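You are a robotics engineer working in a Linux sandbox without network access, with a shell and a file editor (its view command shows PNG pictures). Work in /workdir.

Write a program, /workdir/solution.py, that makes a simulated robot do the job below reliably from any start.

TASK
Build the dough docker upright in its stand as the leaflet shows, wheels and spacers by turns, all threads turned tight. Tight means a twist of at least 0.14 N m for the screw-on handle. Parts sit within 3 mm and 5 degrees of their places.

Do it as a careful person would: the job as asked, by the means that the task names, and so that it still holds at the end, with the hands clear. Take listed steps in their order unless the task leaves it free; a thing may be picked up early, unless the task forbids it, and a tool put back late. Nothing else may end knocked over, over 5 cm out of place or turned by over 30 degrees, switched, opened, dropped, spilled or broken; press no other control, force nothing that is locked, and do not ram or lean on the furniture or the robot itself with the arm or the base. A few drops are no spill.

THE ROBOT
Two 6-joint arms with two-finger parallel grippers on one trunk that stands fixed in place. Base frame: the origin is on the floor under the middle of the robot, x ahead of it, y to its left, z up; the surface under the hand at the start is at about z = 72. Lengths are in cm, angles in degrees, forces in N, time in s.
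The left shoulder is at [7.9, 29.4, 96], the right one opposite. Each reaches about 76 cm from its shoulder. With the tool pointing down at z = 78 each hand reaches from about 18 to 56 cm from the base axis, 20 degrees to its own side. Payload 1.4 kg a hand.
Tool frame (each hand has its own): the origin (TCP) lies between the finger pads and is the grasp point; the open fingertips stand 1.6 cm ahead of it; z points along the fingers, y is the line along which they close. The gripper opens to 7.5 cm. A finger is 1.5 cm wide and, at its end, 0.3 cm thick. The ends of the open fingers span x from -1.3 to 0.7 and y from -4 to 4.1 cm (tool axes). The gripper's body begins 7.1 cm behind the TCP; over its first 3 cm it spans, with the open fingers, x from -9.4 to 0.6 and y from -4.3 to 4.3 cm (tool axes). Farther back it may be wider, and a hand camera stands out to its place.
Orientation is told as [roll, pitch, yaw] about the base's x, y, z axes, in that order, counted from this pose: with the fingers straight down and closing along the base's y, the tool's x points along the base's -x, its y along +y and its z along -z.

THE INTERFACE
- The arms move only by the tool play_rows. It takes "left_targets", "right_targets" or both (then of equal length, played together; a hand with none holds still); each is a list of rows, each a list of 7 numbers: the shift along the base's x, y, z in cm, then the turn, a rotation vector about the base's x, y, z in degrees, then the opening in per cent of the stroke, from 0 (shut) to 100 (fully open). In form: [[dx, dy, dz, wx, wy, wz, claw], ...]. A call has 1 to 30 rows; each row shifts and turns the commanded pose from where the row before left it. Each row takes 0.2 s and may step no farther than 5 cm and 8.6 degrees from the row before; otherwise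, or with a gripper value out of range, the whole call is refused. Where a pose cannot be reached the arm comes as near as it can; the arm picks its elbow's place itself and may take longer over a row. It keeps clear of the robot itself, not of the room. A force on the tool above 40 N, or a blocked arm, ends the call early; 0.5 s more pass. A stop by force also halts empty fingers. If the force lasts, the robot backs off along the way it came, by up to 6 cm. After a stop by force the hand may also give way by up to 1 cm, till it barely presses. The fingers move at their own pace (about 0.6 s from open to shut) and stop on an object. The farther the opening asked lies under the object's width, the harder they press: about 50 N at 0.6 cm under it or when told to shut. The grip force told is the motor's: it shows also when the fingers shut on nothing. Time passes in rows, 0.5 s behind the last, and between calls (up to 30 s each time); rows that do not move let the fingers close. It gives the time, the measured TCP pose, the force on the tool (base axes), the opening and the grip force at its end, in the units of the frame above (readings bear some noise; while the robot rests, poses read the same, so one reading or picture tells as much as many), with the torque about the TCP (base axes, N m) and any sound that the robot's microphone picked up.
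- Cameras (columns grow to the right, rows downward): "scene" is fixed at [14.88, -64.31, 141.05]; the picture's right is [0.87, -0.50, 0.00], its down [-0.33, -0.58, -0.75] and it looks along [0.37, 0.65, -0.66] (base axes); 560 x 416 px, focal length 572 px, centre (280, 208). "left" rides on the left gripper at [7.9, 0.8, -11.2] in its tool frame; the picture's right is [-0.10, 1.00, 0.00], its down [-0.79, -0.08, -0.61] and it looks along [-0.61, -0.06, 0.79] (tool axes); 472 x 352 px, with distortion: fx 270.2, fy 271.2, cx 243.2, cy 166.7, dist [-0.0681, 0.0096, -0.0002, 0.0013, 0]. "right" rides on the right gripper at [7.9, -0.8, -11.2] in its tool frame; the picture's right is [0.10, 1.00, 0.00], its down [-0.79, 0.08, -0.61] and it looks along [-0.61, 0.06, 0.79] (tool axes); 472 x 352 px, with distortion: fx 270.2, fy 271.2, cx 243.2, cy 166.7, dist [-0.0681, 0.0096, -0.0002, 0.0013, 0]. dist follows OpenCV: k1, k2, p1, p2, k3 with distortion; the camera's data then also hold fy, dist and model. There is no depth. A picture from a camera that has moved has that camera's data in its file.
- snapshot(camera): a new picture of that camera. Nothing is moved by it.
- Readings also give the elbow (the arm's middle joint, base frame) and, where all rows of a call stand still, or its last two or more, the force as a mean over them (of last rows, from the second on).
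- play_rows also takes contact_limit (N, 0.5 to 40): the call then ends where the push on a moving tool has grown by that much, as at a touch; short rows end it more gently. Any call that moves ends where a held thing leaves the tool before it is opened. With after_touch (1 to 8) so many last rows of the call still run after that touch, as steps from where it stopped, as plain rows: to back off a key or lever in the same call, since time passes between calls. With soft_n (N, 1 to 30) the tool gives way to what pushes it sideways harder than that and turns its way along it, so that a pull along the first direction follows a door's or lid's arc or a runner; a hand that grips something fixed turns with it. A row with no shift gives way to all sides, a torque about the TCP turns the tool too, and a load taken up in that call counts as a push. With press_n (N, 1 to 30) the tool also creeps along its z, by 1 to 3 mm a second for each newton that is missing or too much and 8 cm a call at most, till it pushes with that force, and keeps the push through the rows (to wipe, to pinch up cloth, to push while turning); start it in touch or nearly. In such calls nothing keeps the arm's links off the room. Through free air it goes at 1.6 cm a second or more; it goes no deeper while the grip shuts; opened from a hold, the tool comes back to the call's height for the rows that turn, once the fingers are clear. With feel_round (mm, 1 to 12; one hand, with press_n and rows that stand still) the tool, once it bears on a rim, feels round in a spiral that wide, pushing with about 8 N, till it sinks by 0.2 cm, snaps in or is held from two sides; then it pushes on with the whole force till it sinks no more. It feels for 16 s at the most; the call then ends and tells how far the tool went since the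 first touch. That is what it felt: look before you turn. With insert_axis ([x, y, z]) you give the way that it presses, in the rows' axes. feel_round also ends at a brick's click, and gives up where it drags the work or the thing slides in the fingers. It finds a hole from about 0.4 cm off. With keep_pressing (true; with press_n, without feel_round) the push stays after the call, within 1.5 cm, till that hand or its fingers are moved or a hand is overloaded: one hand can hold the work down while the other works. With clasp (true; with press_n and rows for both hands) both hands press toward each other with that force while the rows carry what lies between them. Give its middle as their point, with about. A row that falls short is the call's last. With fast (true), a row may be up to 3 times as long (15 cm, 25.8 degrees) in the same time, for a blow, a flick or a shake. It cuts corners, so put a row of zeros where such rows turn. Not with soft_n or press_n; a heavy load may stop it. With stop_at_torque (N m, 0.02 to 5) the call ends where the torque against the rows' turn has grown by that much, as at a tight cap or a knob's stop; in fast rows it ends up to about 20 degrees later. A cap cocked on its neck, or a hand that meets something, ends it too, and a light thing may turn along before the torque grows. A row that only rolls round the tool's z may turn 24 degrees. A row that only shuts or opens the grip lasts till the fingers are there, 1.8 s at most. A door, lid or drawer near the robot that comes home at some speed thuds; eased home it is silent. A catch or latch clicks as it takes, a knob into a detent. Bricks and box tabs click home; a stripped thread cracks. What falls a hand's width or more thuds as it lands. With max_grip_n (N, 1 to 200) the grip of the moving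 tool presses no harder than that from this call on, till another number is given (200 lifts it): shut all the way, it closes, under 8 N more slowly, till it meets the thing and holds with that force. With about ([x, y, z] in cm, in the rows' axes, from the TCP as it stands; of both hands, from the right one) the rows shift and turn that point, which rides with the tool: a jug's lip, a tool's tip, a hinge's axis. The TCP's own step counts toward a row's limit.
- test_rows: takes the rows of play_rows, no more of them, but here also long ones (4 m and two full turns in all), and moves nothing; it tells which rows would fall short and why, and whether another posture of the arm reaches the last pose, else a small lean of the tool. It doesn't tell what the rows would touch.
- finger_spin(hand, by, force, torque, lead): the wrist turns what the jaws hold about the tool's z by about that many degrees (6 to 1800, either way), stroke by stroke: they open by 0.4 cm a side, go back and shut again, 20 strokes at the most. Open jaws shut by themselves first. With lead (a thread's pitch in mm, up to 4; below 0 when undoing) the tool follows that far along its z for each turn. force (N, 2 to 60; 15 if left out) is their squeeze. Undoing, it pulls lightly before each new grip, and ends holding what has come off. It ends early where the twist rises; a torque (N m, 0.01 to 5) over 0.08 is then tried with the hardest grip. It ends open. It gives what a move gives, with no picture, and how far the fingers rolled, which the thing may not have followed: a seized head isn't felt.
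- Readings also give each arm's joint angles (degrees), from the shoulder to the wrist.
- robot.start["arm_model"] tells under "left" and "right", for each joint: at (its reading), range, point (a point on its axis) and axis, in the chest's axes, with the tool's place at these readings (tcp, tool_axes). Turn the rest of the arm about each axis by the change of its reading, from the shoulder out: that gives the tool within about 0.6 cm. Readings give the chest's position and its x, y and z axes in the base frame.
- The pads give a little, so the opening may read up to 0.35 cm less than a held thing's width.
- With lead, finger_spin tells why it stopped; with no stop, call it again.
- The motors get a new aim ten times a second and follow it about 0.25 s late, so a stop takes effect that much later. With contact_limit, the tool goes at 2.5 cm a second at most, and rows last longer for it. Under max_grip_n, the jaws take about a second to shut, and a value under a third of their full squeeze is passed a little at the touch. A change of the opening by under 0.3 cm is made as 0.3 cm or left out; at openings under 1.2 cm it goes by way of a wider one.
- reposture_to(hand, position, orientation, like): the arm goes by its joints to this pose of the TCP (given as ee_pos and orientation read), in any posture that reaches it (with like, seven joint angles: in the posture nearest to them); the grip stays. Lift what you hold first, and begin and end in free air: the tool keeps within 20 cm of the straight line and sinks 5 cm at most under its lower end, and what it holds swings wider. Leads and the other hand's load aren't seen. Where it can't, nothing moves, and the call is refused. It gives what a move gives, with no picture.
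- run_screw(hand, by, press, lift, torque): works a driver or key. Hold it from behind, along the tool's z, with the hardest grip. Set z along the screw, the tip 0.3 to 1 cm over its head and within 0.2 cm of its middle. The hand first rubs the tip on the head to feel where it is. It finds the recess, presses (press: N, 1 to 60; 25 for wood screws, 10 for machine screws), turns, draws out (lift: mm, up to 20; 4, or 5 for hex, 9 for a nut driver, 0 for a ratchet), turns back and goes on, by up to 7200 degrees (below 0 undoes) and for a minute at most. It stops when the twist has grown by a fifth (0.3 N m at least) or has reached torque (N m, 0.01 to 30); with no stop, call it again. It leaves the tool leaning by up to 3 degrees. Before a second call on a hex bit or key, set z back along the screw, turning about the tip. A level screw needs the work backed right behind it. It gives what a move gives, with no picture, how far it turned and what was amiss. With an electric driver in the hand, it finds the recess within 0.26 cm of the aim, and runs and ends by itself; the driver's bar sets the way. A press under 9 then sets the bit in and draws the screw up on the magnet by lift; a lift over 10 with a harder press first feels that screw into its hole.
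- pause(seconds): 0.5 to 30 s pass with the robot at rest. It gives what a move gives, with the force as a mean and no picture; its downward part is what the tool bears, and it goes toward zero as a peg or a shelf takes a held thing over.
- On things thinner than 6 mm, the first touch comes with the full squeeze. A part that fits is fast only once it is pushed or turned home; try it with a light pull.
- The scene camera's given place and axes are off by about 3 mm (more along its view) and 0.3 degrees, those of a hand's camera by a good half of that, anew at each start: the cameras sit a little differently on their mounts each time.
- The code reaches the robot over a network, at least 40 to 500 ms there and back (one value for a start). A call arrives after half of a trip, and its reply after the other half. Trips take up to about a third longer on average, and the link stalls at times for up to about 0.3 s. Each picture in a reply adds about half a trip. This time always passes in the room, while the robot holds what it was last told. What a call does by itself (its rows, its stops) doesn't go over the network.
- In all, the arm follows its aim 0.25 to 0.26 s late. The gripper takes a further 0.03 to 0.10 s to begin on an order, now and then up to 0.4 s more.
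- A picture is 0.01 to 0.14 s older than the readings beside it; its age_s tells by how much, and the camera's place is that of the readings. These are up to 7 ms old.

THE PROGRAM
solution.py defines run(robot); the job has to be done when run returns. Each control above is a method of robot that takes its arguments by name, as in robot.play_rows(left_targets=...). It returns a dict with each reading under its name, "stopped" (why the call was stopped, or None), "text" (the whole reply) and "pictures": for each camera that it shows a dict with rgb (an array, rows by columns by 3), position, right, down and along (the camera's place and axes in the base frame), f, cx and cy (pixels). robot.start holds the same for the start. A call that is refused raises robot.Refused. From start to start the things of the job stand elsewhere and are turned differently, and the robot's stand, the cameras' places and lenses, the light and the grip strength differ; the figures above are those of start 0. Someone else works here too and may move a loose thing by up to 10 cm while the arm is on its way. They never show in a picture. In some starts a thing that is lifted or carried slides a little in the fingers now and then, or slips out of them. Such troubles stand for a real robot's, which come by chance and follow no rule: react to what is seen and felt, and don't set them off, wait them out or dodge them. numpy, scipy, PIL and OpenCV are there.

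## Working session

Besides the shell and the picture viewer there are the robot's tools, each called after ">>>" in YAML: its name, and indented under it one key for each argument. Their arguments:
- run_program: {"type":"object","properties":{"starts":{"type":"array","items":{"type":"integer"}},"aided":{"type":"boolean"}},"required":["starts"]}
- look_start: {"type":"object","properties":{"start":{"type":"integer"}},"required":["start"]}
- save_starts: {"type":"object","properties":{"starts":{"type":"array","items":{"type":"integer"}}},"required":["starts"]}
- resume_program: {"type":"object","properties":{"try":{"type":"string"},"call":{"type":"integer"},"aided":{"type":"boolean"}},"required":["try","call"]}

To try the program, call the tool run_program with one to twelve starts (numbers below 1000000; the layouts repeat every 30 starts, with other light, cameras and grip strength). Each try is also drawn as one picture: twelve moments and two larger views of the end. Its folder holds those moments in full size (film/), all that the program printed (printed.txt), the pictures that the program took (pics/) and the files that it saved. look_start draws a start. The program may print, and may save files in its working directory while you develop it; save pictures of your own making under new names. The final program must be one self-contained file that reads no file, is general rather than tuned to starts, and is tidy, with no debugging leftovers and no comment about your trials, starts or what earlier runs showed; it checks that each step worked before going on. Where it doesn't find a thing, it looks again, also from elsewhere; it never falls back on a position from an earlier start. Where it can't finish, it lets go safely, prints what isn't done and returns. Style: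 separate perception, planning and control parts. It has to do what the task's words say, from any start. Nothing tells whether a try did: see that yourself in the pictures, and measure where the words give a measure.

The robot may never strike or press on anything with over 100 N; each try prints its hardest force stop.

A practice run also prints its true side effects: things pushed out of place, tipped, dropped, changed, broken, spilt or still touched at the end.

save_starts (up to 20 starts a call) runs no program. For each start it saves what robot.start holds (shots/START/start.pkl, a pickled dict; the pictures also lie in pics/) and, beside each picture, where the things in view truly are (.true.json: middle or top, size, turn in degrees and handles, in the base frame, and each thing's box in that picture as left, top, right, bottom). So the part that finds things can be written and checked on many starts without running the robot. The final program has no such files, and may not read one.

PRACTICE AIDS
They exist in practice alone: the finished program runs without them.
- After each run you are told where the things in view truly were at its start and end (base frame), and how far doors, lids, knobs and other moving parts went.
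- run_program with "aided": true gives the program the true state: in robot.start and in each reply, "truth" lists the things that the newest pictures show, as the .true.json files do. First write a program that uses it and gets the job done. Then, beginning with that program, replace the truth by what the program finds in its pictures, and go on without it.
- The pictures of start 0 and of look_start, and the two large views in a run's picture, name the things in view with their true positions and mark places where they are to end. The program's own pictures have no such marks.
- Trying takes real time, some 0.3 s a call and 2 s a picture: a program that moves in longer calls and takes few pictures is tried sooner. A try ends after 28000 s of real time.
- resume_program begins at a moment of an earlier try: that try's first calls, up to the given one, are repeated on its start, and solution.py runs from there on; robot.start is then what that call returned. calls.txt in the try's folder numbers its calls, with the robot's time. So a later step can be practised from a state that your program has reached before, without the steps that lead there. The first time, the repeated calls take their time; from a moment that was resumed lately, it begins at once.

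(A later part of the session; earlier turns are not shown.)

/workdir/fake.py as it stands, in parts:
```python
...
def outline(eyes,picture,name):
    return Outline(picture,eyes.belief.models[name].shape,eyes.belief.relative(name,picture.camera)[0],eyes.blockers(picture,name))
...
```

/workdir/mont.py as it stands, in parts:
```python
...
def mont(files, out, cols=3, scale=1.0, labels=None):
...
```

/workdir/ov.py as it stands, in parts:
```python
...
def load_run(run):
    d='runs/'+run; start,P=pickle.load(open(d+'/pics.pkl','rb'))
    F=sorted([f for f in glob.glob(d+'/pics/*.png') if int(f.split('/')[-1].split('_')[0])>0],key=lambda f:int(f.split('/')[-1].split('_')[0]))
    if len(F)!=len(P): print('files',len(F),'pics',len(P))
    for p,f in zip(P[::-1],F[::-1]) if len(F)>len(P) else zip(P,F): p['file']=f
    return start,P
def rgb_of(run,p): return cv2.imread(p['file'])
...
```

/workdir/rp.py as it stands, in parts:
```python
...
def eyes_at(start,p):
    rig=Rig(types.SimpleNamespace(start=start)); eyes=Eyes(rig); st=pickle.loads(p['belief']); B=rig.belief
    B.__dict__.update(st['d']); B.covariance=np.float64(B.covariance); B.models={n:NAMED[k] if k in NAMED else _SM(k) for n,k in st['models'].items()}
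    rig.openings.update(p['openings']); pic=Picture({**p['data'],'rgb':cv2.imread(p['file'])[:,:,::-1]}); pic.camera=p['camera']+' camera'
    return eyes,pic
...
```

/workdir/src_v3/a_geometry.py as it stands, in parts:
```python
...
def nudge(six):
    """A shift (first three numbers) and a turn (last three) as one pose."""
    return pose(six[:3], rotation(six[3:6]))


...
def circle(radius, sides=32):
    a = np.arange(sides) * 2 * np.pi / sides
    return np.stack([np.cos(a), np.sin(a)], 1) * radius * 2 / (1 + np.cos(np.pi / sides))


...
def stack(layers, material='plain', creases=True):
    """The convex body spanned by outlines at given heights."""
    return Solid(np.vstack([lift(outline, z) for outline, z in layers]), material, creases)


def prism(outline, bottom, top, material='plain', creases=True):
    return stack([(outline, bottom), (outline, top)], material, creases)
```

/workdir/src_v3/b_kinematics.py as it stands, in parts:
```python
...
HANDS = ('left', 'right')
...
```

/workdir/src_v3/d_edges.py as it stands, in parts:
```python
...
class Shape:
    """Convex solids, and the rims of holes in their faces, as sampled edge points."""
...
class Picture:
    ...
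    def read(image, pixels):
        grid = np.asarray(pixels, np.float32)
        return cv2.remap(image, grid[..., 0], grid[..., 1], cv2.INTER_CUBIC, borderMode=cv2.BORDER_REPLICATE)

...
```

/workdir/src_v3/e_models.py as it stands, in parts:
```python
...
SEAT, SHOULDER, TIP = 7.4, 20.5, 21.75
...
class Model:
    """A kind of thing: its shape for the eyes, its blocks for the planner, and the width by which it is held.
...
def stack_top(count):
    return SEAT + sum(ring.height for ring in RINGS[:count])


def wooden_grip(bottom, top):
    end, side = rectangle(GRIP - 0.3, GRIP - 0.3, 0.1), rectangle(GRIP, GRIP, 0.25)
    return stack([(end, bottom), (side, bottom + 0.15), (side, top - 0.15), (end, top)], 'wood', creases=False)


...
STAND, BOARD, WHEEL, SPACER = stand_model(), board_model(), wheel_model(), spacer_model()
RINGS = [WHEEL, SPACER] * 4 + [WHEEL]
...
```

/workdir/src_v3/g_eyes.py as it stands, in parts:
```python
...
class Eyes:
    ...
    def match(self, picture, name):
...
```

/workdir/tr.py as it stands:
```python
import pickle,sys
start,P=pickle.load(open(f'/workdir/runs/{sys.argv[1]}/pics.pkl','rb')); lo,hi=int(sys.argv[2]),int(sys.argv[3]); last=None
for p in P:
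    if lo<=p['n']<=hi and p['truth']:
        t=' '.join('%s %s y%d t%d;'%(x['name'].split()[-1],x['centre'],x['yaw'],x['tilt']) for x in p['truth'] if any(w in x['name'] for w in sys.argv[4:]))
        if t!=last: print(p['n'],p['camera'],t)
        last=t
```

```bash
cd /workdir && awk '$1>=517 && $1<=583' runs/024_start36/log.txt | grep  "see \|OFF" | cut -c1-150 | head -80; python3 tr.py 024_start36 517 583 handle spindle | cut -c1-150; python3 ov.py 024_start36 523 529 530 565 566 577
```

```text
 517  793.1    see right handle ok 0.74/0.74 len 289 share 0.74 surp 0 [ 0.24 -0.09 -0.02 -0.82 -1.71 -0.24]
 519  799.0    see right handle ok 0.75/0.71 len 293 share 0.75 surp 1 [ 0.06 -0.03  0.19 -2.99  1.26  1.29]
 521  805.9    see left left ok 0.96 len 227 share 1.00 surp 1 [ 0.01  0.   -0.02  0.08 -0.03 -0.09]
 521  805.9    see left stand ok 0.86 len 639 share 0.86 surp 3 [-0.13 -0.06 -0.21 -0.17 -0.22 -0.06]
 521  805.9    see left board 0 ok 1.00 len 184 share 0.22 surp 0 [-0.   -0.01  0.01 -0.    0.02  0.01]
 521  805.9    see left board 1 ok 0.89 len 210 share 0.43 surp 2 [-0.03 -0.09  0.06 -0.17 -0.15  0.14]
 521  805.9    see left spindle ok 0.80 len 173 share 0.52 surp 11 [ 0.01  0.05  0.1  -0.6  -0.26 -3.61]
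 523  808.7    see left spindle ok 0.75/0.75 len 199 share 0.46 surp 2 [-0.05 -0.35 -0.02 -0.11  0.07  1.78]
 523  808.7    see left handle ok 0.85 len 191 share 0.69 surp 2 [ 0.06  0.04 -0.12 -0.18 -0.41 -0.4 ]
 529  814.5    see left spindle ok 0.77 len 194 share 0.45 surp 1 [-0.1  -0.06 -0.08 -0.14 -0.06  0.45]
 529  814.5    see left handle ok 0.79 len 245 share 0.88 surp 1 [ 0.05  0.08 -0.01  0.19 -0.33  0.  ]
 530  814.5    see right handle ok 0.77/0.79 len 288 share 0.74 surp 0 [ 0.01 -0.   -0.16  1.62 -0.59 -0.35]
 530  814.5    see right spindle ok 0.65/0.69 len 91 share 0.13 surp 2 [-0.08 -0.09  0.13 -0.58 -1.07 -0.69]
 530  814.5  OFF keep_in_sight [ 0.13 -0.2   0.18] tilt 0.2 yaw 25.2 [0.06 0.06 0.05]
 533  817.8    see left spindle ok 0.74/0.74 len 200 share 0.46 surp 1 [-0.06 -0.03 -0.06 -0.11  0.06  2.22]
 533  817.8    see left handle ok 0.81 len 243 share 0.87 surp 1 [-0.06  0.07  0.01  0.27 -0.1   0.05]
 534  817.8    see right handle ok 0.81 len 284 share 0.74 surp 7 [-0.   -0.01 -0.08  0.31  0.07 -0.14]
 534  817.8    see right spindle ok 0.60/0.66 len 91 share 0.13 surp 3 [-0.05 -0.06  0.17 -0.7  -0.95 -0.11]
 534  817.8  OFF keep_in_sight [ 0.02 -0.26  0.3 ] tilt 0.6 yaw -21.4 [0.06 0.06 0.05]
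 539  823.0    see left spindle ok 0.77 len 192 share 0.45 surp 1 [-0.02 -0.06 -0.06 -0.1  -0.03  1.6 ]
 539  823.0    see left handle ok 0.80 len 243 share 0.87 surp 1 [-0.04  0.05 -0.02  0.13 -0.09  0.04]
 540  823.0    see right handle ok 0.79 len 284 share 0.74 surp 4 [-0.01 -0.01 -0.08  0.15  0.15 -0.09]
 540  823.0    see right spindle ok 0.56/0.59 len 90 share 0.13 surp 2 [-0.08 -0.08  0.14 -0.64 -0.89 -0.64]
 540  823.0  OFF keep_in_sight [ 0.   -0.2   0.17] tilt 0.1 yaw -24.9 [0.05 0.06 0.05]
 545  828.2    see left spindle ok 0.79 len 192 share 0.45 surp 1 [ 0.02 -0.04 -0.05 -0.09 -0.07  1.95]
 545  828.2    see left handle ok 0.78 len 240 share 0.87 surp 1 [-0.05  0.06  0.05  0.12 -0.05  0.14]
 546  828.2    see right handle ok 0.77 len 284 share 0.74 surp 3 [-0.01 -0.01 -0.06  0.22  0.17 -0.09]
 546  828.2    see right spindle ok 0.62/0.65 len 90 share 0.13 surp 2 [-0.05 -0.04  0.13 -0.68 -0.8  -0.74]
 546  828.2  OFF keep_in_sight [-0.09 -0.15  0.19] tilt 0.2 yaw -39.8 [0.05 0.06 0.05]
 549  831.8    see left spindle ok 0.72/0.72 len 200 share 0.46 surp 1 [ 0.12  0.02  0.04 -0.03  0.04  1.98]
 549  831.8    see left handle ok 0.82 len 240 share 0.87 surp 2 [-0.12  0.11  0.04  0.17 -0.    0.2 ]
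 550  831.8    see right handle ok 0.80 len 284 share 0.74 surp 2 [-0.01 -0.01 -0.05  0.08  0.04 -0.04]
 550  831.8    see right spindle NO 0.46/0.49 len 88 share 0.12 surp 2 [-0.03 -0.05  0.1   0.85  1.03  0.67]
 550  831.8  OFF keep_in_sight [-0.14 -0.28  0.45] tilt 0.6 yaw -38.6 [0.05 0.08 0.08]
 555  836.9    see left spindle ok 0.74/0.74 len 200 share 0.46 surp 1 [ 0.08 -0.02  0.02 -0.02 -0.07  0.95]
 555  836.9    see left handle ok 0.86 len 241 share 0.87 surp 1 [ 0.    0.01 -0.01  0.13 -0.18 -0.04]
 556  836.9    see right handle ok 0.82 len 284 share 0.74 surp 2 [-0.   -0.01 -0.04  0.07  0.   -0.02]
 556  836.9    see right spindle ok 0.59/0.64 len 87 share 0.12 surp 2 [-0.01 -0.04  0.03  1.24  1.52  0.27]
 556  836.9  OFF keep_in_sight [-0.1  -0.28  0.63] tilt 1.1 yaw -15.4 [0.05 0.06 0.05]
 559  840.0    see left spindle ok 0.74/0.73 len 200 share 0.46 surp 1 [ 0.06  0.    0.04 -0.05 -0.08  1.95]
 559  840.0    see left handle ok 0.84 len 243 share 0.87 surp 1 [-0.02  0.01 -0.    0.09 -0.16 -0.1 ]
 560  840.0    see right handle ok 0.82 len 287 share 0.74 surp 1 [-0.   -0.   -0.04  0.01 -0.02 -0.01]
 560  840.0    see right spindle ok 0.54/0.61 len 91 share 0.13 surp 3 [-0.07 -0.07  0.18 -0.68 -0.96 -1.04]
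 560  840.0  OFF keep_in_sight [ 0.05 -0.23  0.31] tilt 0.3 yaw 29.4 [0.05 0.06 0.05]
 562  843.3    see left spindle ok 0.72/0.73 len 177 share 0.40 surp 1 [-0.07 -0.03 -0.04  0.82  0.72  2.9 ]
 562  843.3    see left handle ok 0.81 len 243 share 0.87 surp 2 [-0.14  0.03  0.04  0.23 -0.08  0.25]
 563  843.3    see right handle ok 0.85 len 276 share 0.72 surp 4 [-0.01 -0.01 -0.09 -0.31  0.43 -0.32]
 563  843.3    see right spindle ok 0.63/0.69 len 87 share 0.12 surp 5 [-0.01 -0.07  0.08  1.43  2.7   1.6 ]
 563  843.3  OFF engage [ 0.23 -0.34  0.07] tilt 2.6 yaw -13.8 [0.08 0.07 0.05]
 565  845.4    see left spindle ok 0.72/0.73 len 199 share 0.46 surp 1 [ 0.07  0.01 -0.02 -0.53 -0.7  -0.51]
 565  845.4    see left handle ok 0.82 len 241 share 0.87 surp 4 [ 0.02  0.17  0.13  0.44 -0.58  0.48]
 566  845.4    see right handle ok 0.80 len 280 share 0.73 surp 3 [-0.01  0.    0.05 -0.03  0.57 -0.11]
 566  845.4    see right spindle ok 0.59/0.69 len 87 share 0.12 surp 4 [-0.05 -0.1   0.16  1.15  2.23 -0.18]
 566  845.4  OFF engage [-0.98 -0.    0.83] tilt 1.8 yaw 40.3 [0.18 0.09 0.06]
 572  851.5    see left spindle ok 0.74/0.75 len 188 share 0.43 surp 4 [ 0.01 -0.09 -0.04 -1.65 -2.24 -1.  ]
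 572  851.5    see left handle ok 0.78 len 249 share 0.87 surp 6 [-0.01  0.22 -0.04  0.11 -0.55  0.23]
 573  851.5    see right handle ok 0.77/0.78 len 284 share 0.73 surp 0 [ 0.01 -0.01 -0.07  0.6   0.06 -0.13]
 573  851.5    see right spindle ok 0.60/0.75 len 87 share 0.12 surp 6 [ 0.04 -0.01 -0.03  2.52  2.58 -0.24]
 573  851.5  OFF keep_in_sight [-0.68  0.29  0.22] tilt 1.0 yaw -43.2 [0.21 0.08 0.06]
 577  855.9    see left spindle ok 0.41/0.72 len 197 share 0.45 surp 8 [ 0.12 -0.04 -0.05 -2.99 -3.46  3.01]
 577  855.9    see left handle ok 0.84 len 254 share 0.87 surp 3 [-0.02  0.05  0.02  0.15 -0.51 -0.05]
 578  855.9    see right handle ok 0.81 len 283 share 0.73 surp 5 [-0.01 -0.    0.03 -0.2   0.44 -0.16]
 578  855.9    see right spindle ok 0.53/0.65 len 93 share 0.13 surp 7 [-0.11 -0.14  0.24  2.05 -1.03 -0.8 ]
 578  855.9  OFF keep_in_sight [ 1.58 -0.42 -0.02] tilt 1.7 yaw 30.0 [0.14 0.09 0.06]
 582  860.1    see left spindle ok 0.71/0.71 len 200 share 0.46 surp 3 [ 0.14  0.01 -0.16 -1.98  0.06 -0.38]
 582  860.1    see left handle ok 0.79 len 235 share 0.87 surp 4 [-0.08  0.18  0.06  0.29 -0.45  0.13]
 583  860.1    see right handle ok 0.78 len 284 share 0.73 surp 4 [0.01 0.01 0.06 0.02 0.18 0.21]
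 583  860.1    see right spindle ok 0.55/0.67 len 103 share 0.15 surp 6 [ 0.    0.05 -0.2   2.04  2.02  1.33]
 583  860.1  OFF keep_in_sight [-1.17 -0.33  0.31] tilt 3.3 yaw -7.5 [0.17 0.08 0.06]
517 right spindle [32.5, -11.3, 84.1] y28 t0; handle [36.7, -29.7, 79.0] y160 t90;
519 right spindle [32.5, -11.3, 84.1] y28 t0; handle [32.6, -10.9, 101.2] y-102 t2;
521 left spindle [32.5, -11.3, 84.1] y28 t0; handle [32.6, -11.0, 101.2] y-102 t2;
529 left spindle [32.5, -11.3, 84.1] y28 t0; handle [32.6, -11.3, 98.7] y-101 t1;
533 left spindle [32.4, -11.3, 84.1] y28 t0; handle [32.7, -11.4, 98.9] y-101 t0;
539 left spindle [32.5, -11.3, 84.1] y28 t0; handle [32.7, -11.4, 98.7] y-101 t1;
545 left spindle [32.4, -11.3, 84.1] y28 t0; handle [32.7, -11.5, 98.8] y-101 t1;
549 left spindle [32.4, -11.3, 84.1] y28 t0; handle [32.7, -11.5, 98.9] y-101 t1;
555 left spindle [32.4, -11.3, 84.1] y28 t0; handle [32.7, -11.5, 99.1] y-101 t0;
559 left spindle [32.4, -11.3, 84.1] y28 t0; handle [32.7, -11.4, 98.9] y-101 t0;
562 left spindle [32.5, -11.1, 84.1] y28 t1; handle [32.8, -11.1, 98.7] y-99 t2;
565 left spindle [32.4, -11.3, 84.1] y28 t0; handle [33.1, -11.3, 99.4] y-101 t1;
566 right spindle [32.4, -11.3, 84.1] y28 t0; handle [33.0, -11.3, 99.5] y-101 t2;
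572 left spindle [32.4, -11.3, 84.1] y28 t0; handle [32.8, -10.4, 98.8] y-102 t4;
577 left spindle [32.4, -11.3, 84.1] y28 t0; handle [32.9, -9.7, 98.7] y-99 t2;
582 left spindle [32.4, -11.3, 84.1] y28 t0; handle [33.4, -11.0, 98.7] y-104 t6;
```

View /workdir/v/a.png

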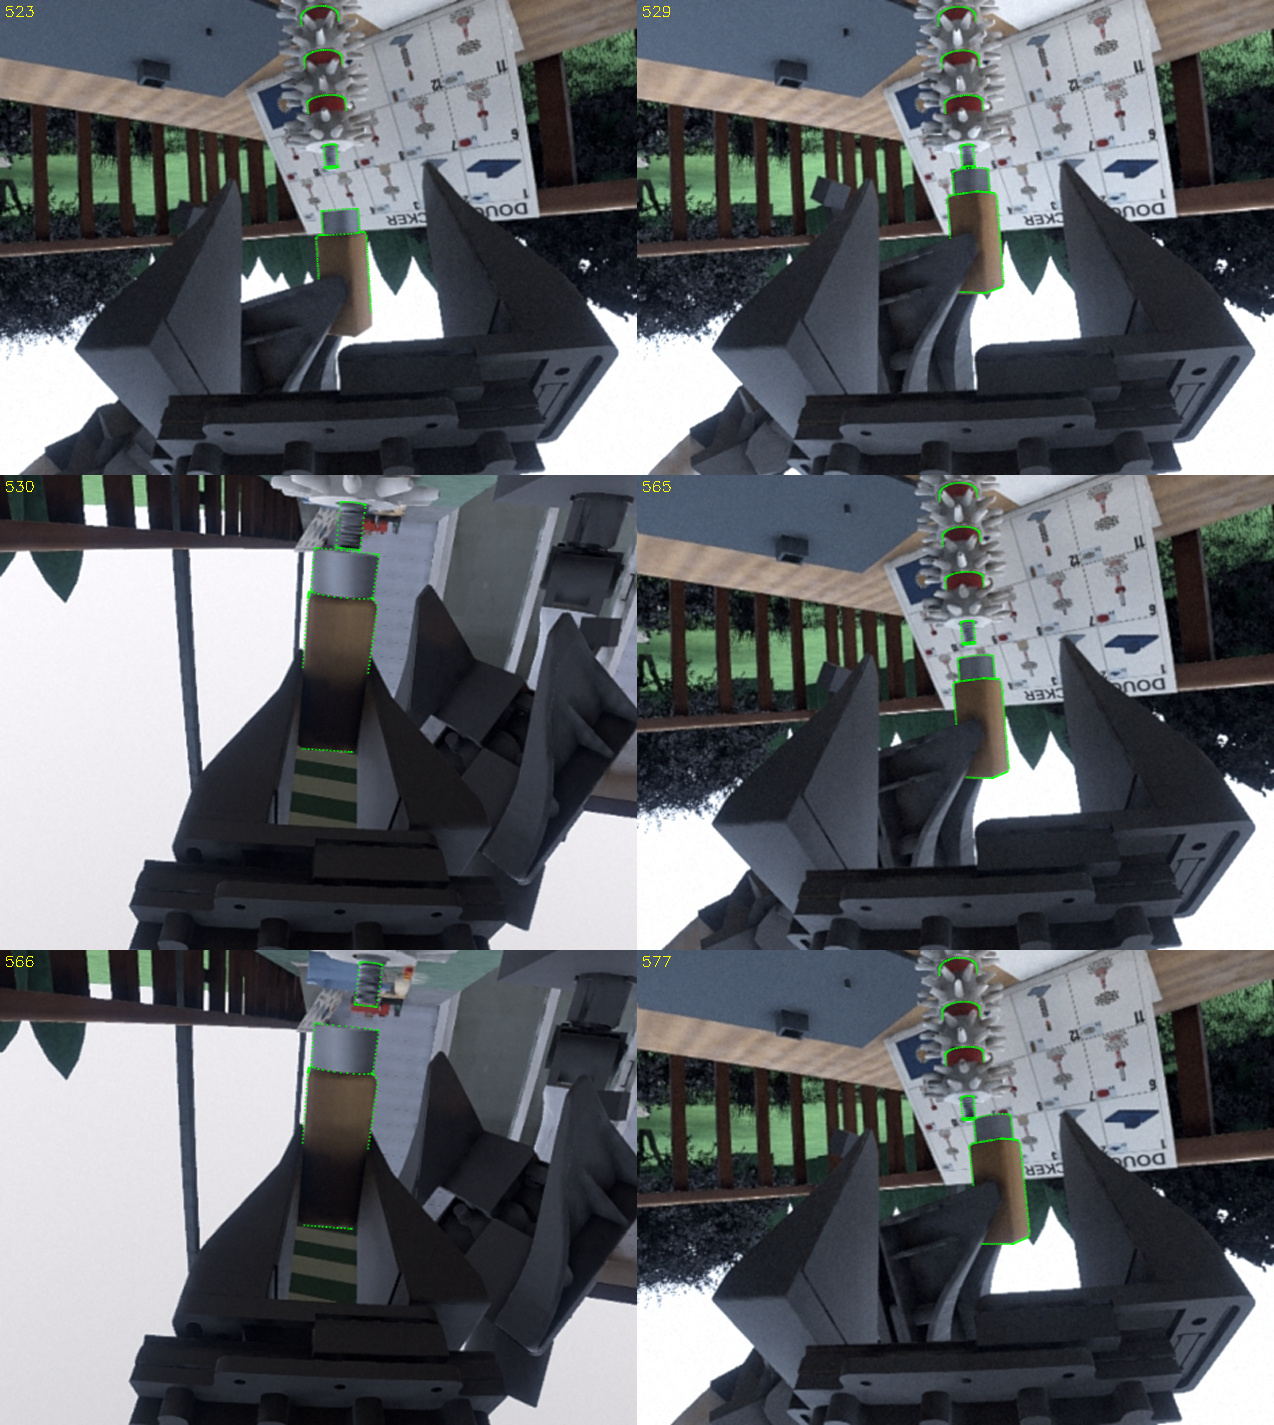

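```bash
cd /workdir && cat > t5.py <<'E'
exec(open('ov.py').read().split("if __name__")[0])
ims=[]
for run,n in (('024_start36',530),('024_start36',566),('024_start36',565),('024_start35',None),('024_start37',None),('024_start43',None)):
    start,P=load_run(run)
    if n is None:
        n=[p['n'] for p in P if any(m[0]=='handle' for m in p['marks']) and any(m[0]=='spindle' for m in p['marks']) and p['n']>456 and p['camera']=='right' and p['data']['position'][2]>85][2]
    p={p['n']:p for p in P}[n]; sc=10
    px=[np.float32(m[1]) for m in p['marks'] if m[0]=='spindle'][0]; c=px[px[:,1]>px[:,1].max()-25].mean(0)
    im=cv2.resize(rgb_of(run,p),None,fx=sc,fy=sc,interpolation=cv2.INTER_CUBIC)
    for name,px,ok in p['marks']:
        for u in np.float32(px): cv2.circle(im,tuple(np.round(((u+.5)*sc-.5)*16).astype(int)),20,(0,255,0) if ok else (0,0,255),-1,cv2.LINE_AA,4)
    ims.append(cv2.getRectSubPix(im,(420,520),tuple(float(v) for v in c*sc)))
mont(ims,'v/a.png',3,1,list('abcdef'))
E
python3 t5.py; cat src/d_edges.py | sed -n 95,254p
```

```text
        for solids, place, margin in blockers:
            back = inverse(place)
            local, eye = carry(back, points), back[:3, 3]
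            rays = unit(local - eye)
            for solid in solids:
                toward = solid.middle - eye
                near = seen & (toward @ toward - (rays @ toward) ** 2 < (solid.radius + 2 * margin) ** 2)
                if near.any():
                    seen[near] = ~solid.hides(local[near], eye, margin)
        return seen

    @staticmethod
    def read(image, pixels):
        grid = np.asarray(pixels, np.float32)
        return cv2.remap(image, grid[..., 0], grid[..., 1], cv2.INTER_CUBIC, borderMode=cv2.BORDER_REPLICATE)

    def field(self, sector, tint):
        """The edge quality everywhere for one of 16 normals, a little widened, less its local mean."""
        key = (sector if any(tint) else sector % 8, tint)
        if key not in self.fields:
            normal = np.float32([np.cos(sector * np.pi / 8), np.sin(sector * np.pi / 8)])
            quality = cv2.GaussianBlur(edge_quality(*self.slopes, self.level, normal, np.float32(tint))[0], (0, 0), 0.8)
            self.fields[key] = np.pad(quality - 0.5 * cv2.blur(quality, (15, 15)), self.PAD)
        return self.fields[key]


def edge_quality(right, down, level, normals, tints):
    """How much colour slopes look like an edge with this outward normal, and their size across it."""
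    across = right * normals[..., :1] + down * normals[..., 1:]
    ones = np.ones(3, np.float32)
    power = (across * across) @ ones
    size = np.sqrt(power) + 1e-6
    aligned = power / ((right * right + down * down) @ ones + 1e-6)
    contrast = power / (power + (0.04 * level) ** 2)
    polarity = 1 - 0.7 * np.clip(4 * ((across * tints) @ ones) / size, 0, 1)
    return contrast * aligned ** 2 * polarity, size


class Outline:
    """The edges of a shape as they appear in a picture from a given place (shape to camera)."""

    def __init__(self, picture, shape, place, blockers=(), most=400):
        index, outer = shape.visible(inverse(place)[:3, 3])
        seen = picture.shows(carry(place, shape.points[index]), blockers)
        self.share = shape.length[index[seen]].sum() / (shape.length[index].sum() + 1e-9)
        step = max(1, int(np.ceil(seen.sum() / most)))
        index, outer = index[seen][::step], outer[seen][::step]
        self.picture, self.points, self.owner = picture, shape.points[index], shape.owner[index]
        self.pixels = picture.project(carry(place, self.points))
        along = picture.project(carry(place, self.points + 0.01 * shape.tangents[index])) - self.pixels
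        outward = shape.first[index] + shape.second[index]
        outward = picture.project(carry(place, self.points + 0.01 * outward)) - self.pixels
        normals = unit(along[:, ::-1] * [1, -1])
        self.normals = normals * np.where((normals * outward).sum(1, keepdims=True) < 0, -1, 1)
        self.tints = shape.tints[index] * outer[:, None]
        self.weights = np.minimum(np.linalg.norm(along, axis=1) * 100 * shape.length[index] * step, 3.0)
        self.length = float(self.weights.sum())

    def find_edges(self, reach):
        """Along each normal: the offsets of the edges in the picture, and their quality."""
        offsets = np.arange(-np.ceil(reach) - 0.5, np.ceil(reach) + 0.75, 0.5)
        pixels = self.pixels[:, None] + offsets[:, None] * self.normals[:, None]
        right, down, level = (Picture.read(image, pixels) for image in (*self.picture.slopes, self.picture.level))
        quality, size = edge_quality(right, down, level, self.normals[:, None], self.tints[:, None])
        before, here, after = size[:, :-2], size[:, 1:-1], size[:, 2:]
        peak = (here >= before) & (here > after)
        fine = 0.25 * (after - before) / np.maximum(2 * here - before - after, 1e-6)
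        strongest = ndimage.maximum_filter1d(here, 13, axis=1)
        return offsets[1:-1] + np.clip(fine, -0.25, 0.25), quality[:, 1:-1] * peak * np.sqrt(here / strongest)

    def support(self):
        """The share of the outline that lies on edges of the picture."""
        if not self.length:
            return 0.0
        offsets, quality = self.find_edges(3)
        met = (np.minimum(1.6 * quality, 1) * np.exp(-0.5 * (offsets / 0.9) ** 2)).max(axis=1)
        return float(met @ self.weights / self.length)

    def slide(self, reach):
        """The mean edge quality under the outline for each shift of up to reach pixels."""
        total = np.zeros((2 * reach + 1,) * 2, np.float32)
        corners = np.round(self.pixels).astype(int) + Picture.PAD - reach
        sectors = np.round(np.arctan2(self.normals[:, 1], self.normals[:, 0]) * 8 / np.pi).astype(int) % 16
        for (x, y), sector, tint, weight in zip(corners, sectors, self.tints, self.weights):
            total += weight * self.picture.field(sector, tuple(tint))[y:y + len(total), x:x + len(total)]
        return total / (self.length + 1e-9)


class Match:
    """A shape laid on its edges in a picture, from an expected place and that place's covariance.

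    nudge: how the shape lies off the expected place. covariance: what doubt is left about that.
    support: the share of its outline that the picture bears out. surprise: how unlikely the nudge was.
    """

    SHORTEST = 25

    def __init__(self, picture, shape, place, covariance, blockers=()):
        self.picture, self.shape, self.place, self.blockers = picture, shape, place, blockers
        self.prior, self.stiffness = covariance, np.linalg.inv(covariance)
        self.nudge, self.covariance, self.support, self.surprise = np.zeros(6), covariance, 0.0, 0.0
        self.outline = self.outline_at(self.nudge)
        best = -1.0
        for start in self.starts() if self.outline.length >= self.SHORTEST else ():
            six, left, outline = self.refine(start)
            support, surprise = outline.support(), six @ self.stiffness @ six
            if outline.length >= self.SHORTEST and support - 0.004 * surprise > best:
                best = support - 0.004 * surprise
                self.nudge, self.covariance, self.outline = six, left, outline
                self.support, self.surprise = support, surprise

    @property
    def score(self):
        return self.support - 0.004 * self.surprise

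    def outline_at(self, six, most=400):
        return Outline(self.picture, self.shape, self.place @ nudge(six), self.blockers, most)

    def starts(self):
        """The likeliest nudges from a coarse search over shifts and the two main changes of outline."""
        flow = self.picture.flow(self.place, self.outline.points)
        slope = flow.mean(0)
        scatter = slope @ self.prior @ slope.T
        gain = self.prior @ slope.T @ np.linalg.inv(scatter)
        reach = min(Picture.PAD, int(3.5 * np.sqrt(np.linalg.eigvalsh(scatter)[-1])) + 1)
        root = (np.eye(6) - gain @ slope) @ np.linalg.cholesky(self.prior)
        across = np.einsum('ni,nij->nj', self.outline.normals, flow) @ root
        _, sizes, ways = np.linalg.svd(across / np.sqrt(len(across)), full_matrices=False)
        counts = np.minimum(sizes[:2] * 1.1, [4, 2]).astype(int)
        if reach <= 4 and not counts.any():
            return [np.zeros(6)]
        shifts = np.stack(np.meshgrid(*[np.arange(-reach, reach + 1)] * 2), axis=-1)
        unlikely = ((shifts @ np.linalg.inv(scatter + np.eye(2))) * shifts).sum(-1)
        found = []
        for steps in itertools.product(*(np.arange(-n, n + 1) * 2.5 / (n + 0.5) for n in counts)):
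            six = root @ (steps @ ways[:2])
            outline = self.outline_at(six, 120)
            scores = outline.slide(reach) * min(1.0, 1.5 * outline.share / self.outline.share)
            scores -= 0.004 * (unlikely + np.square(steps).sum())
            for at in map(tuple, np.argwhere(scores >= np.maximum(ndimage.maximum_filter(scores, 7), 0.7 * scores.max()))):
                found.append((scores[at], six + gain @ shifts[at]))
        found.sort(key=lambda entry: -entry[0])
        return [six for score, six in found[:3] if score >= 0.7 * found[0][0]]

    def refine(self, six):
        normal = self.stiffness
        for width in (2.5, 1.8, 1.2, 0.8, 0.6, 0.6):
            outline = self.outline_at(six)
            if outline.length < self.SHORTEST:
                break
            targets, quality = outline.find_edges(2.5 * width + 1)
            slope = np.einsum('ni,nij->nj', outline.normals, self.picture.flow(self.place @ nudge(six), outline.points))
            weights, step = outline.weights / (4 * width ** 2), np.zeros(6)
            for _ in range(6):
                share = quality * np.exp(-0.5 * ((targets - (slope @ step)[:, None]) / width) ** 2)
                share /= share.sum(1, keepdims=True) + 0.15
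                normal = (slope.T * (weights * share.sum(1))) @ slope + self.stiffness
                step = np.linalg.solve(normal, slope.T @ (weights * (share * targets).sum(1)) - self.stiffness @ six)
            six = nudge_of(nudge(six) @ nudge(step))
        return six, np.linalg.inv(normal), self.outline_at(six)
```

View /workdir/v/a.png

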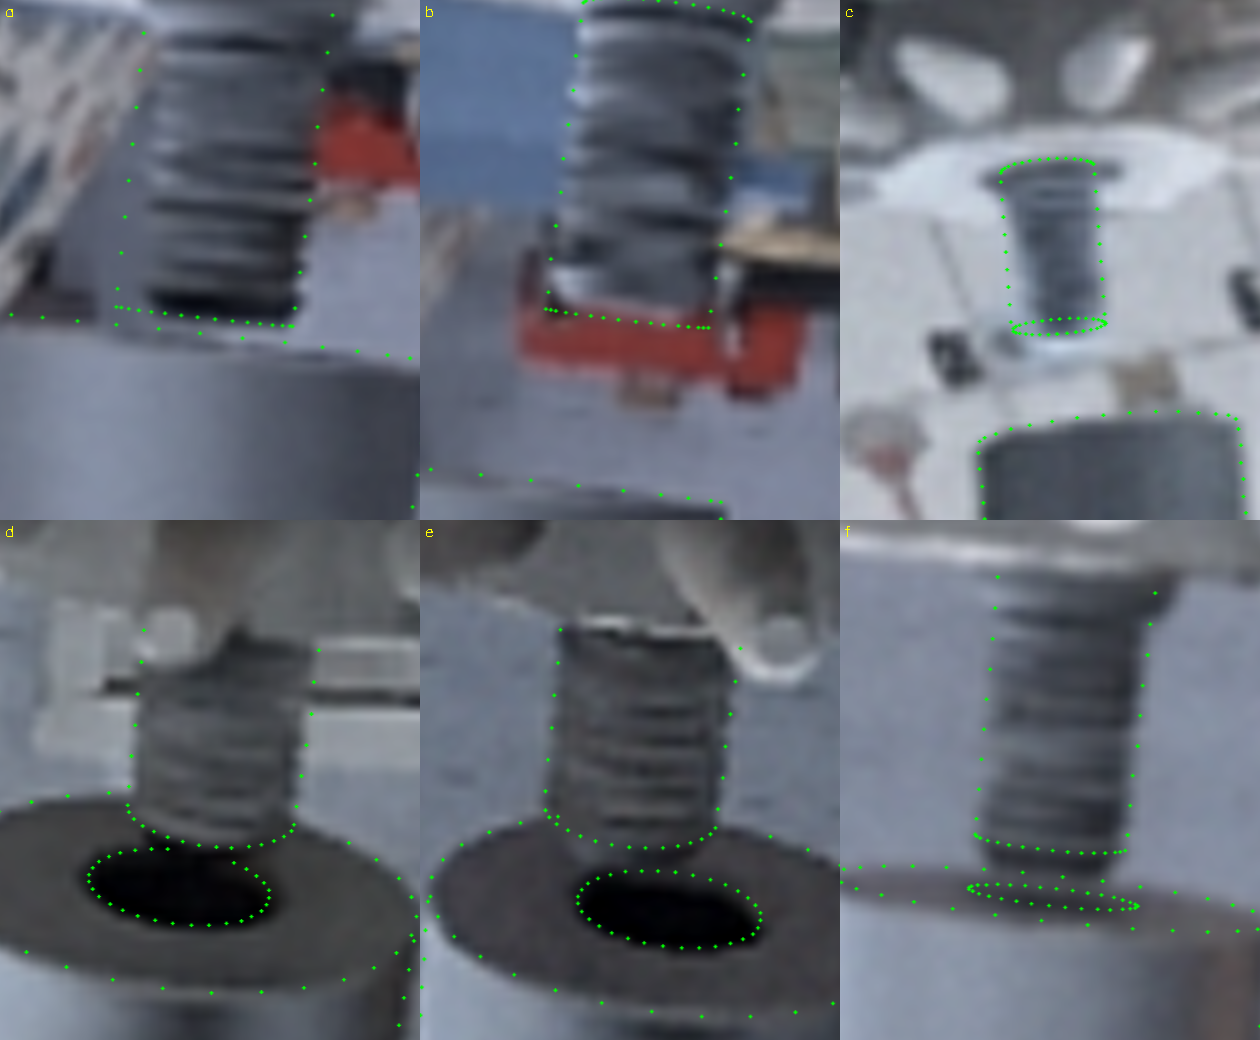

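```bash
cd /workdir && cat rp.py dbg.py; cat t4.py; sed -n 1,94p src/d_edges.py
```

```text
"""replay helpers: eyes_at(run,p) gives (eyes,picture) with the belief as it was before that picture"""
exec(open('ov.py').read().split("if __name__")[0])
import types
NAMED={'STAND':STAND,'BOARD':BOARD,'WHEEL':WHEEL,'SPACER':SPACER,'SPINDLE':SPINDLE,'HANDLE':HANDLE,'HOLDER':HOLDER,'PEG':PEG}
_SM=functools.lru_cache(None)(spindle_model)
def eyes_at(start,p):
    rig=Rig(types.SimpleNamespace(start=start)); eyes=Eyes(rig); st=pickle.loads(p['belief']); B=rig.belief
    B.__dict__.update(st['d']); B.covariance=np.float64(B.covariance); B.models={n:NAMED[k] if k in NAMED else _SM(k) for n,k in st['models'].items()}
    rig.openings.update(p['openings']); pic=Picture({**p['data'],'rgb':cv2.imread(p['file'])[:,:,::-1]}); pic.camera=p['camera']+' camera'
    return eyes,pic
def true_in(p,word): return [x for x in p['truth'] or () if x['name'].endswith(word)]
import build; exec(compile(build.source(),'lib','exec'))
import pickle, json, time
from mont import mont
np.set_printoptions(precision=2,suppress=True,linewidth=200)
def overlay(pic,outs,scale=3,crop=True,size=None,pad=12,gamma=1.0):
    im=cv2.resize((255*(pic.rgb[:,:,::-1]/255)**gamma).astype(np.uint8),None,fx=scale,fy=scale,interpolation=cv2.INTER_CUBIC)
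    P=[o.pixels for o in outs if len(o.pixels)]
    for px in P:
        for u in px: cv2.circle(im,tuple(np.round(((u+.5)*scale-.5)*16).astype(int)),12,(0,255,0),-1,cv2.LINE_AA,4)
    if crop and P:
        a=np.vstack(P); c=(a.min(0)+a.max(0))/2; s=(a.max(0)-a.min(0)).max()/2+pad
        im=cv2.getRectSubPix(im,(int(2*s*scale),)*2,tuple(float(v) for v in c*scale))
    if size: im=cv2.resize(im,(size,int(size*im.shape[0]/im.shape[1])),interpolation=cv2.INTER_AREA)
    return im
def truth_of(s):
    T={}
    for c in ['scene','left','right']:
        for t in json.load(open(f'/workdir/shots/{s%30}/pics/000_{c}.true.json'))['things']:
            T[(t['name'],tuple(t['centre']))]=t
    o={}
    for (n,c),t in T.items(): o.setdefault(n,[]).append(t)
    return o
def start_of(s): return pickle.load(open(f'/workdir/shots/{s}/start.pkl','rb'))
def read_pose(r,h): return pose(r[h+'_ee_pos'],Rotation.from_euler('xyz',r[h+'_orientation'],degrees=True).as_matrix()@FINGERS_DOWN)
exec(open('rp.py').read())
st,P=load_run('022_start37')
for p in P:
    if p['n'] in(44,46,50):
        eyes,pic=eyes_at(st,p); B=eyes.belief
        if p['n']>44: B.values['spindle']=v0
        v0=B.values['spindle']
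        if p['n']==50: eyes.sight(pic,'stand')
        t=time.time(); s=eyes.sight(pic,'spindle'); print(p['n'],s,B.spot('spindle',[0,0,TIP/2]),'tilt %.1f'%angle_between(UP,B.place('spindle')[:3,2]),true_in(p,'spindle')[0]['centre'],eyes.match(pic,'spindle').support,time.time()-t)


# ======================================================================================
# Perception, part 1: fitting known shapes to the edges in pictures.
# ======================================================================================

# The direction in RGB in which each material differs from what usually lies behind it.
TINTS = {'plain': (0, 0, 0), 'red': (1, -0.5, -0.5), 'blue': (-0.7, -0.1, 0.8),
         'wood': (0.8, 0.1, -0.7), 'yellow': (0, 1, -1), 'white': (1, 1, 1), 'dark': (-1, -1, -1), 'slate': (-1, -0.1, 0.5)}


class Shape:
    """Convex solids, and the rims of holes in their faces, as sampled edge points."""

    def __init__(self, solids, holes=(), spacing=0.15, above=-np.inf):
        self.solids = list(solids)
        lines = []
        for index, solid in enumerate(self.solids):
            for a, b, first, second in solid.edges() if solid.material else ():
                crease = solid.creases and first @ second < 0.6
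                lines.append((a, b, first, second, crease, index, solid.material))
        for outline, face in holes:
            rim = carry(face, lift(outline, 0))
            for a, b in zip(rim, np.roll(rim, -1, axis=0)):
                lines.append((a, b, face[:3, 2], face[:3, 2], True, -1, 'plain'))
        samples = []
        for a, b, first, second, crease, index, material in lines:
            length = np.linalg.norm(b - a)
            count = max(1, round(length / spacing))
            rest = [*unit(b - a), *first, *second, *unit(TINTS[material]), crease, index, length / count]
            samples += [[*(a + (b - a) * (k + 0.5) / count), *rest] for k in range(count)]
        samples = np.array([sample for sample in samples if sample[2] > above])
        self.points, self.tangents, self.first, self.second, self.tints = np.split(samples[:, :15], 5, axis=1)
        self.crease, self.owner, self.length = samples[:, 15] > 0, samples[:, 16], samples[:, 17]

    def untinted(self):
        shape = copy.copy(self)
        shape.tints = 0 * self.tints
        return shape

    def visible(self, eye):
        """The indices of the edge points seen from eye, and which of them are on the outline."""
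        sight = eye - self.points
        a, b = (self.first * sight).sum(1), (self.second * sight).sum(1)
        outline = (a > 0) != (b > 0)
        steep = np.minimum(a, b) > 0.06 * np.linalg.norm(sight, axis=1)
        index = np.flatnonzero(outline | (steep & self.crease))
        starts = self.points[index] + 0.03 * unit(sight[index])
        seen = np.ones(len(index), bool)
        for k, solid in enumerate(self.solids):
            seen &= (self.owner[index] == k) | ~solid.hides(starts, eye, -0.005)
        return index[seen], outline[index[seen]]


class Picture:
    """One camera picture. Points are given in the camera's axes: right, down, along."""

    PAD = 80

    def __init__(self, data):
        self.rgb = np.asarray(data['rgb'], np.float32)
        self.size = np.array(self.rgb.shape[1::-1])
        self.focal = np.array([data['f'], data.get('fy', data['f'])], float)
        self.centre = np.array([data['cx'], data['cy']], float) - 0.5
        self.distortion = np.array(data.get('dist', np.zeros(5)), float)
        self.pose = pose(data['position'], square_up(np.transpose([data['right'], data['down'], data['along']])))
        smooth = cv2.GaussianBlur(self.rgb, (0, 0), 0.6)
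        self.slopes = [cv2.Scharr(smooth, cv2.CV_32F, *d) / 32 for d in ((1, 0), (0, 1))]
        self.level = cv2.GaussianBlur(self.rgb.mean(2), (0, 0), 3) + 40
        self.fields = {}

    def project(self, points):
        x, y = np.moveaxis(points[..., :2] / np.maximum(points[..., 2:], 0.5), -1, 0)
        k1, k2, p1, p2, k3 = self.distortion
        r2 = np.minimum(x * x + y * y, 2.0)
        gain = 1 + r2 * (k1 + r2 * (k2 + r2 * k3))
        bent = [x * gain + 2 * p1 * x * y + p2 * (r2 + 2 * x * x), y * gain + p1 * (r2 + 2 * y * y) + 2 * p2 * x * y]
        return np.stack(bent, axis=-1) * self.focal + self.centre

    def flow(self, place, points):
        """How the pixels of a shape's points move for each of the six ways to nudge the shape."""
        moved = np.array([carry(place @ nudge(1e-3 * way), points) for way in np.eye(6)])
        return np.moveaxis(self.project(moved) - self.project(carry(place, points)), 0, -1) / 1e-3

    def ray(self, pixel):
        ray = np.append((pixel - self.centre) / self.focal, 1.0)
        for _ in range(6):
            ray[:2] += (pixel - self.project(ray)) / self.focal
        return unit(ray)

    def shows(self, points, blockers=(), border=2.0):
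        """Which points are in the picture and not behind a blocker (solids, their place, a margin)."""
        pixels = self.project(points)
        seen = (points[:, 2] > 2) & np.all((pixels > border) & (pixels < self.size - 1 - border), axis=1)
```

```bash
cd /workdir && cat > t6.py <<'E'
exec(open('rp.py').read())
def variant(count,r,z0,r1,z1,cone,sh=SHOULDER):
    top = stack_top(count)
    solids = [wooden_grip(0, SEAT - 0.4), prism(circle(1.15), SEAT - 0.4, SEAT)]
    if cone: solids+=[stack([(circle(r),sh-.1),(circle(r),z0),(circle(r1),z1)],'plain',creases=False)]
    else: solids+=[prism(circle(r), sh - 0.1, z0)]+([prism(circle(r1),z0,z1)] if r1 else [])
    solids += [prism(circle(0.5), top, sh)] if top < sh - 0.05 else []
    for k, ring in enumerate(RINGS[:count]):
        radius, material = (1.2, 'red') if ring is SPACER else (1.52, None)
        solids.append(prism(circle(radius), stack_top(k), stack_top(k + 1), material))
    return Model('spindle', Shape(solids), [], TIP, 1.0, [2.0])
variant=functools.lru_cache(None)(variant)
V={'A':(.4,21.75,0,0,0),'A2':(.38,21.8,0,0,0),'B':(.39,21.68,.31,21.82,0),'B2':(.39,21.72,.31,21.86,0),'C':(.39,21.68,.29,21.82,1),'C2':(.39,21.72,.3,21.86,1),'C3':(.375,21.68,.29,21.82,1),'D':(.39,21.68,.29,21.82,1,20.6)}
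res=collections.defaultdict(list)
for run in ('024_start36','024_start35','024_start37','024_start43','021_start1','021_start3','021_start14'):
    try: start,P=load_run(run)
    except Exception as e: print(run,e); continue
    k=0
    for p in P[::-1]:
        if not any(m[0]=='spindle' for m in p['marks']): continue
        st=pickle.loads(p['belief'])
        if st['d']['parents'].get('spindle')!='stand': continue
        held=[n for n in st['models'] if st['d']['parents'][n] in HANDS]
        if not held: continue
        own=st['d']['parents'][held[0]]==p['camera']; kind=(held[0].split()[0]=='handle',own)
        k+=1
        if k%(7 if run=='024_start36' else 3): continue
        eyes,pic=eyes_at(start,p); B=eyes.belief; c=st['models']['spindle']; c=0 if c=='SPINDLE' else c
        if run[:3]=='021': continue
        row=[]
        for name,v in V.items():
            B.models['spindle']=variant(c,*v); m=eyes.match(pic,'spindle'); row.append((m.support,m.nudge[2],m.outline.length))
        if row[0][2]>40: res[run,kind].append(row)
print(list(V))
for key,r in sorted(res.items(),key=lambda x:x[0][::-1]): r=np.array(r); print(key,len(r),'len %d'%r[:,0,2].mean(),r[:,:,0].mean(0),r[:,:,1].mean(0))
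E
python3 t6.py
```

```text
['A', 'A2', 'B', 'B2', 'C', 'C2', 'C3', 'D']
('024_start35', (False, False)) 23 len 245 [0.86 0.86 0.85 0.85 0.86 0.86 0.87 0.87] [0.05 0.03 0.06 0.05 0.02 0.02 0.02 0.  ]
('024_start36', (False, False)) 9 len 229 [0.79 0.79 0.78 0.78 0.79 0.79 0.79 0.79] [ 0.   -0.    0.01 -0.   -0.   -0.01 -0.   -0.03]
('024_start37', (False, False)) 20 len 213 [0.85 0.85 0.84 0.85 0.85 0.85 0.85 0.86] [0.04 0.03 0.05 0.04 0.02 0.02 0.02 0.01]
('024_start43', (False, False)) 24 len 247 [0.79 0.8  0.78 0.79 0.8  0.8  0.8  0.8 ] [ 0.01  0.01  0.01  0.01  0.    0.    0.   -0.02]
('024_start35', (False, True)) 21 len 260 [0.79 0.78 0.78 0.78 0.8  0.8  0.79 0.8 ] [-0.01  0.    0.02  0.01  0.01 -0.    0.01 -0.05]
('024_start36', (False, True)) 7 len 277 [0.76 0.76 0.75 0.75 0.77 0.77 0.77 0.77] [0.04 0.05 0.06 0.04 0.06 0.04 0.07 0.07]
('024_start37', (False, True)) 14 len 265 [0.77 0.77 0.76 0.77 0.78 0.78 0.78 0.78] [ 0.01  0.01  0.03  0.01  0.02  0.01  0.03 -0.02]
('024_start43', (False, True)) 19 len 256 [0.74 0.74 0.74 0.74 0.75 0.75 0.75 0.75] [0.04 0.05 0.05 0.04 0.05 0.04 0.05 0.02]
('024_start35', (True, False)) 9 len 218 [0.75 0.77 0.73 0.74 0.78 0.78 0.78 0.75] [-0.06 -0.08 -0.09 -0.1  -0.1  -0.11 -0.1  -0.09]
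('024_start36', (True, False)) 23 len 211 [0.72 0.75 0.7  0.71 0.75 0.75 0.76 0.72] [-0.04 -0.05 -0.04 -0.04 -0.05 -0.06 -0.06 -0.02]
('024_start37', (True, False)) 5 len 178 [0.74 0.76 0.72 0.73 0.77 0.76 0.77 0.77] [-0.03 -0.04 -0.04 -0.03 -0.05 -0.06 -0.05 -0.05]
('024_start43', (True, False)) 6 len 192 [0.72 0.74 0.71 0.72 0.76 0.76 0.77 0.73] [0.05 0.05 0.05 0.04 0.04 0.03 0.04 0.05]
('024_start35', (True, True)) 10 len 119 [0.74 0.75 0.75 0.76 0.76 0.76 0.77 0.76] [0.11 0.1  0.12 0.12 0.12 0.12 0.12 0.11]
('024_start36', (True, True)) 20 len 124 [0.59 0.66 0.65 0.63 0.68 0.67 0.69 0.69] [ 0.03  0.03  0.02  0.02  0.01 -0.01  0.02  0.02]
('024_start37', (True, True)) 4 len 126 [0.77 0.78 0.79 0.78 0.8  0.81 0.79 0.8 ] [0.11 0.1  0.1  0.11 0.1  0.1  0.1  0.1 ]
('024_start43', (True, True)) 7 len 113 [0.65 0.7  0.65 0.64 0.69 0.69 0.74 0.68] [0.14 0.1  0.12 0.11 0.12 0.11 0.12 0.11]
```

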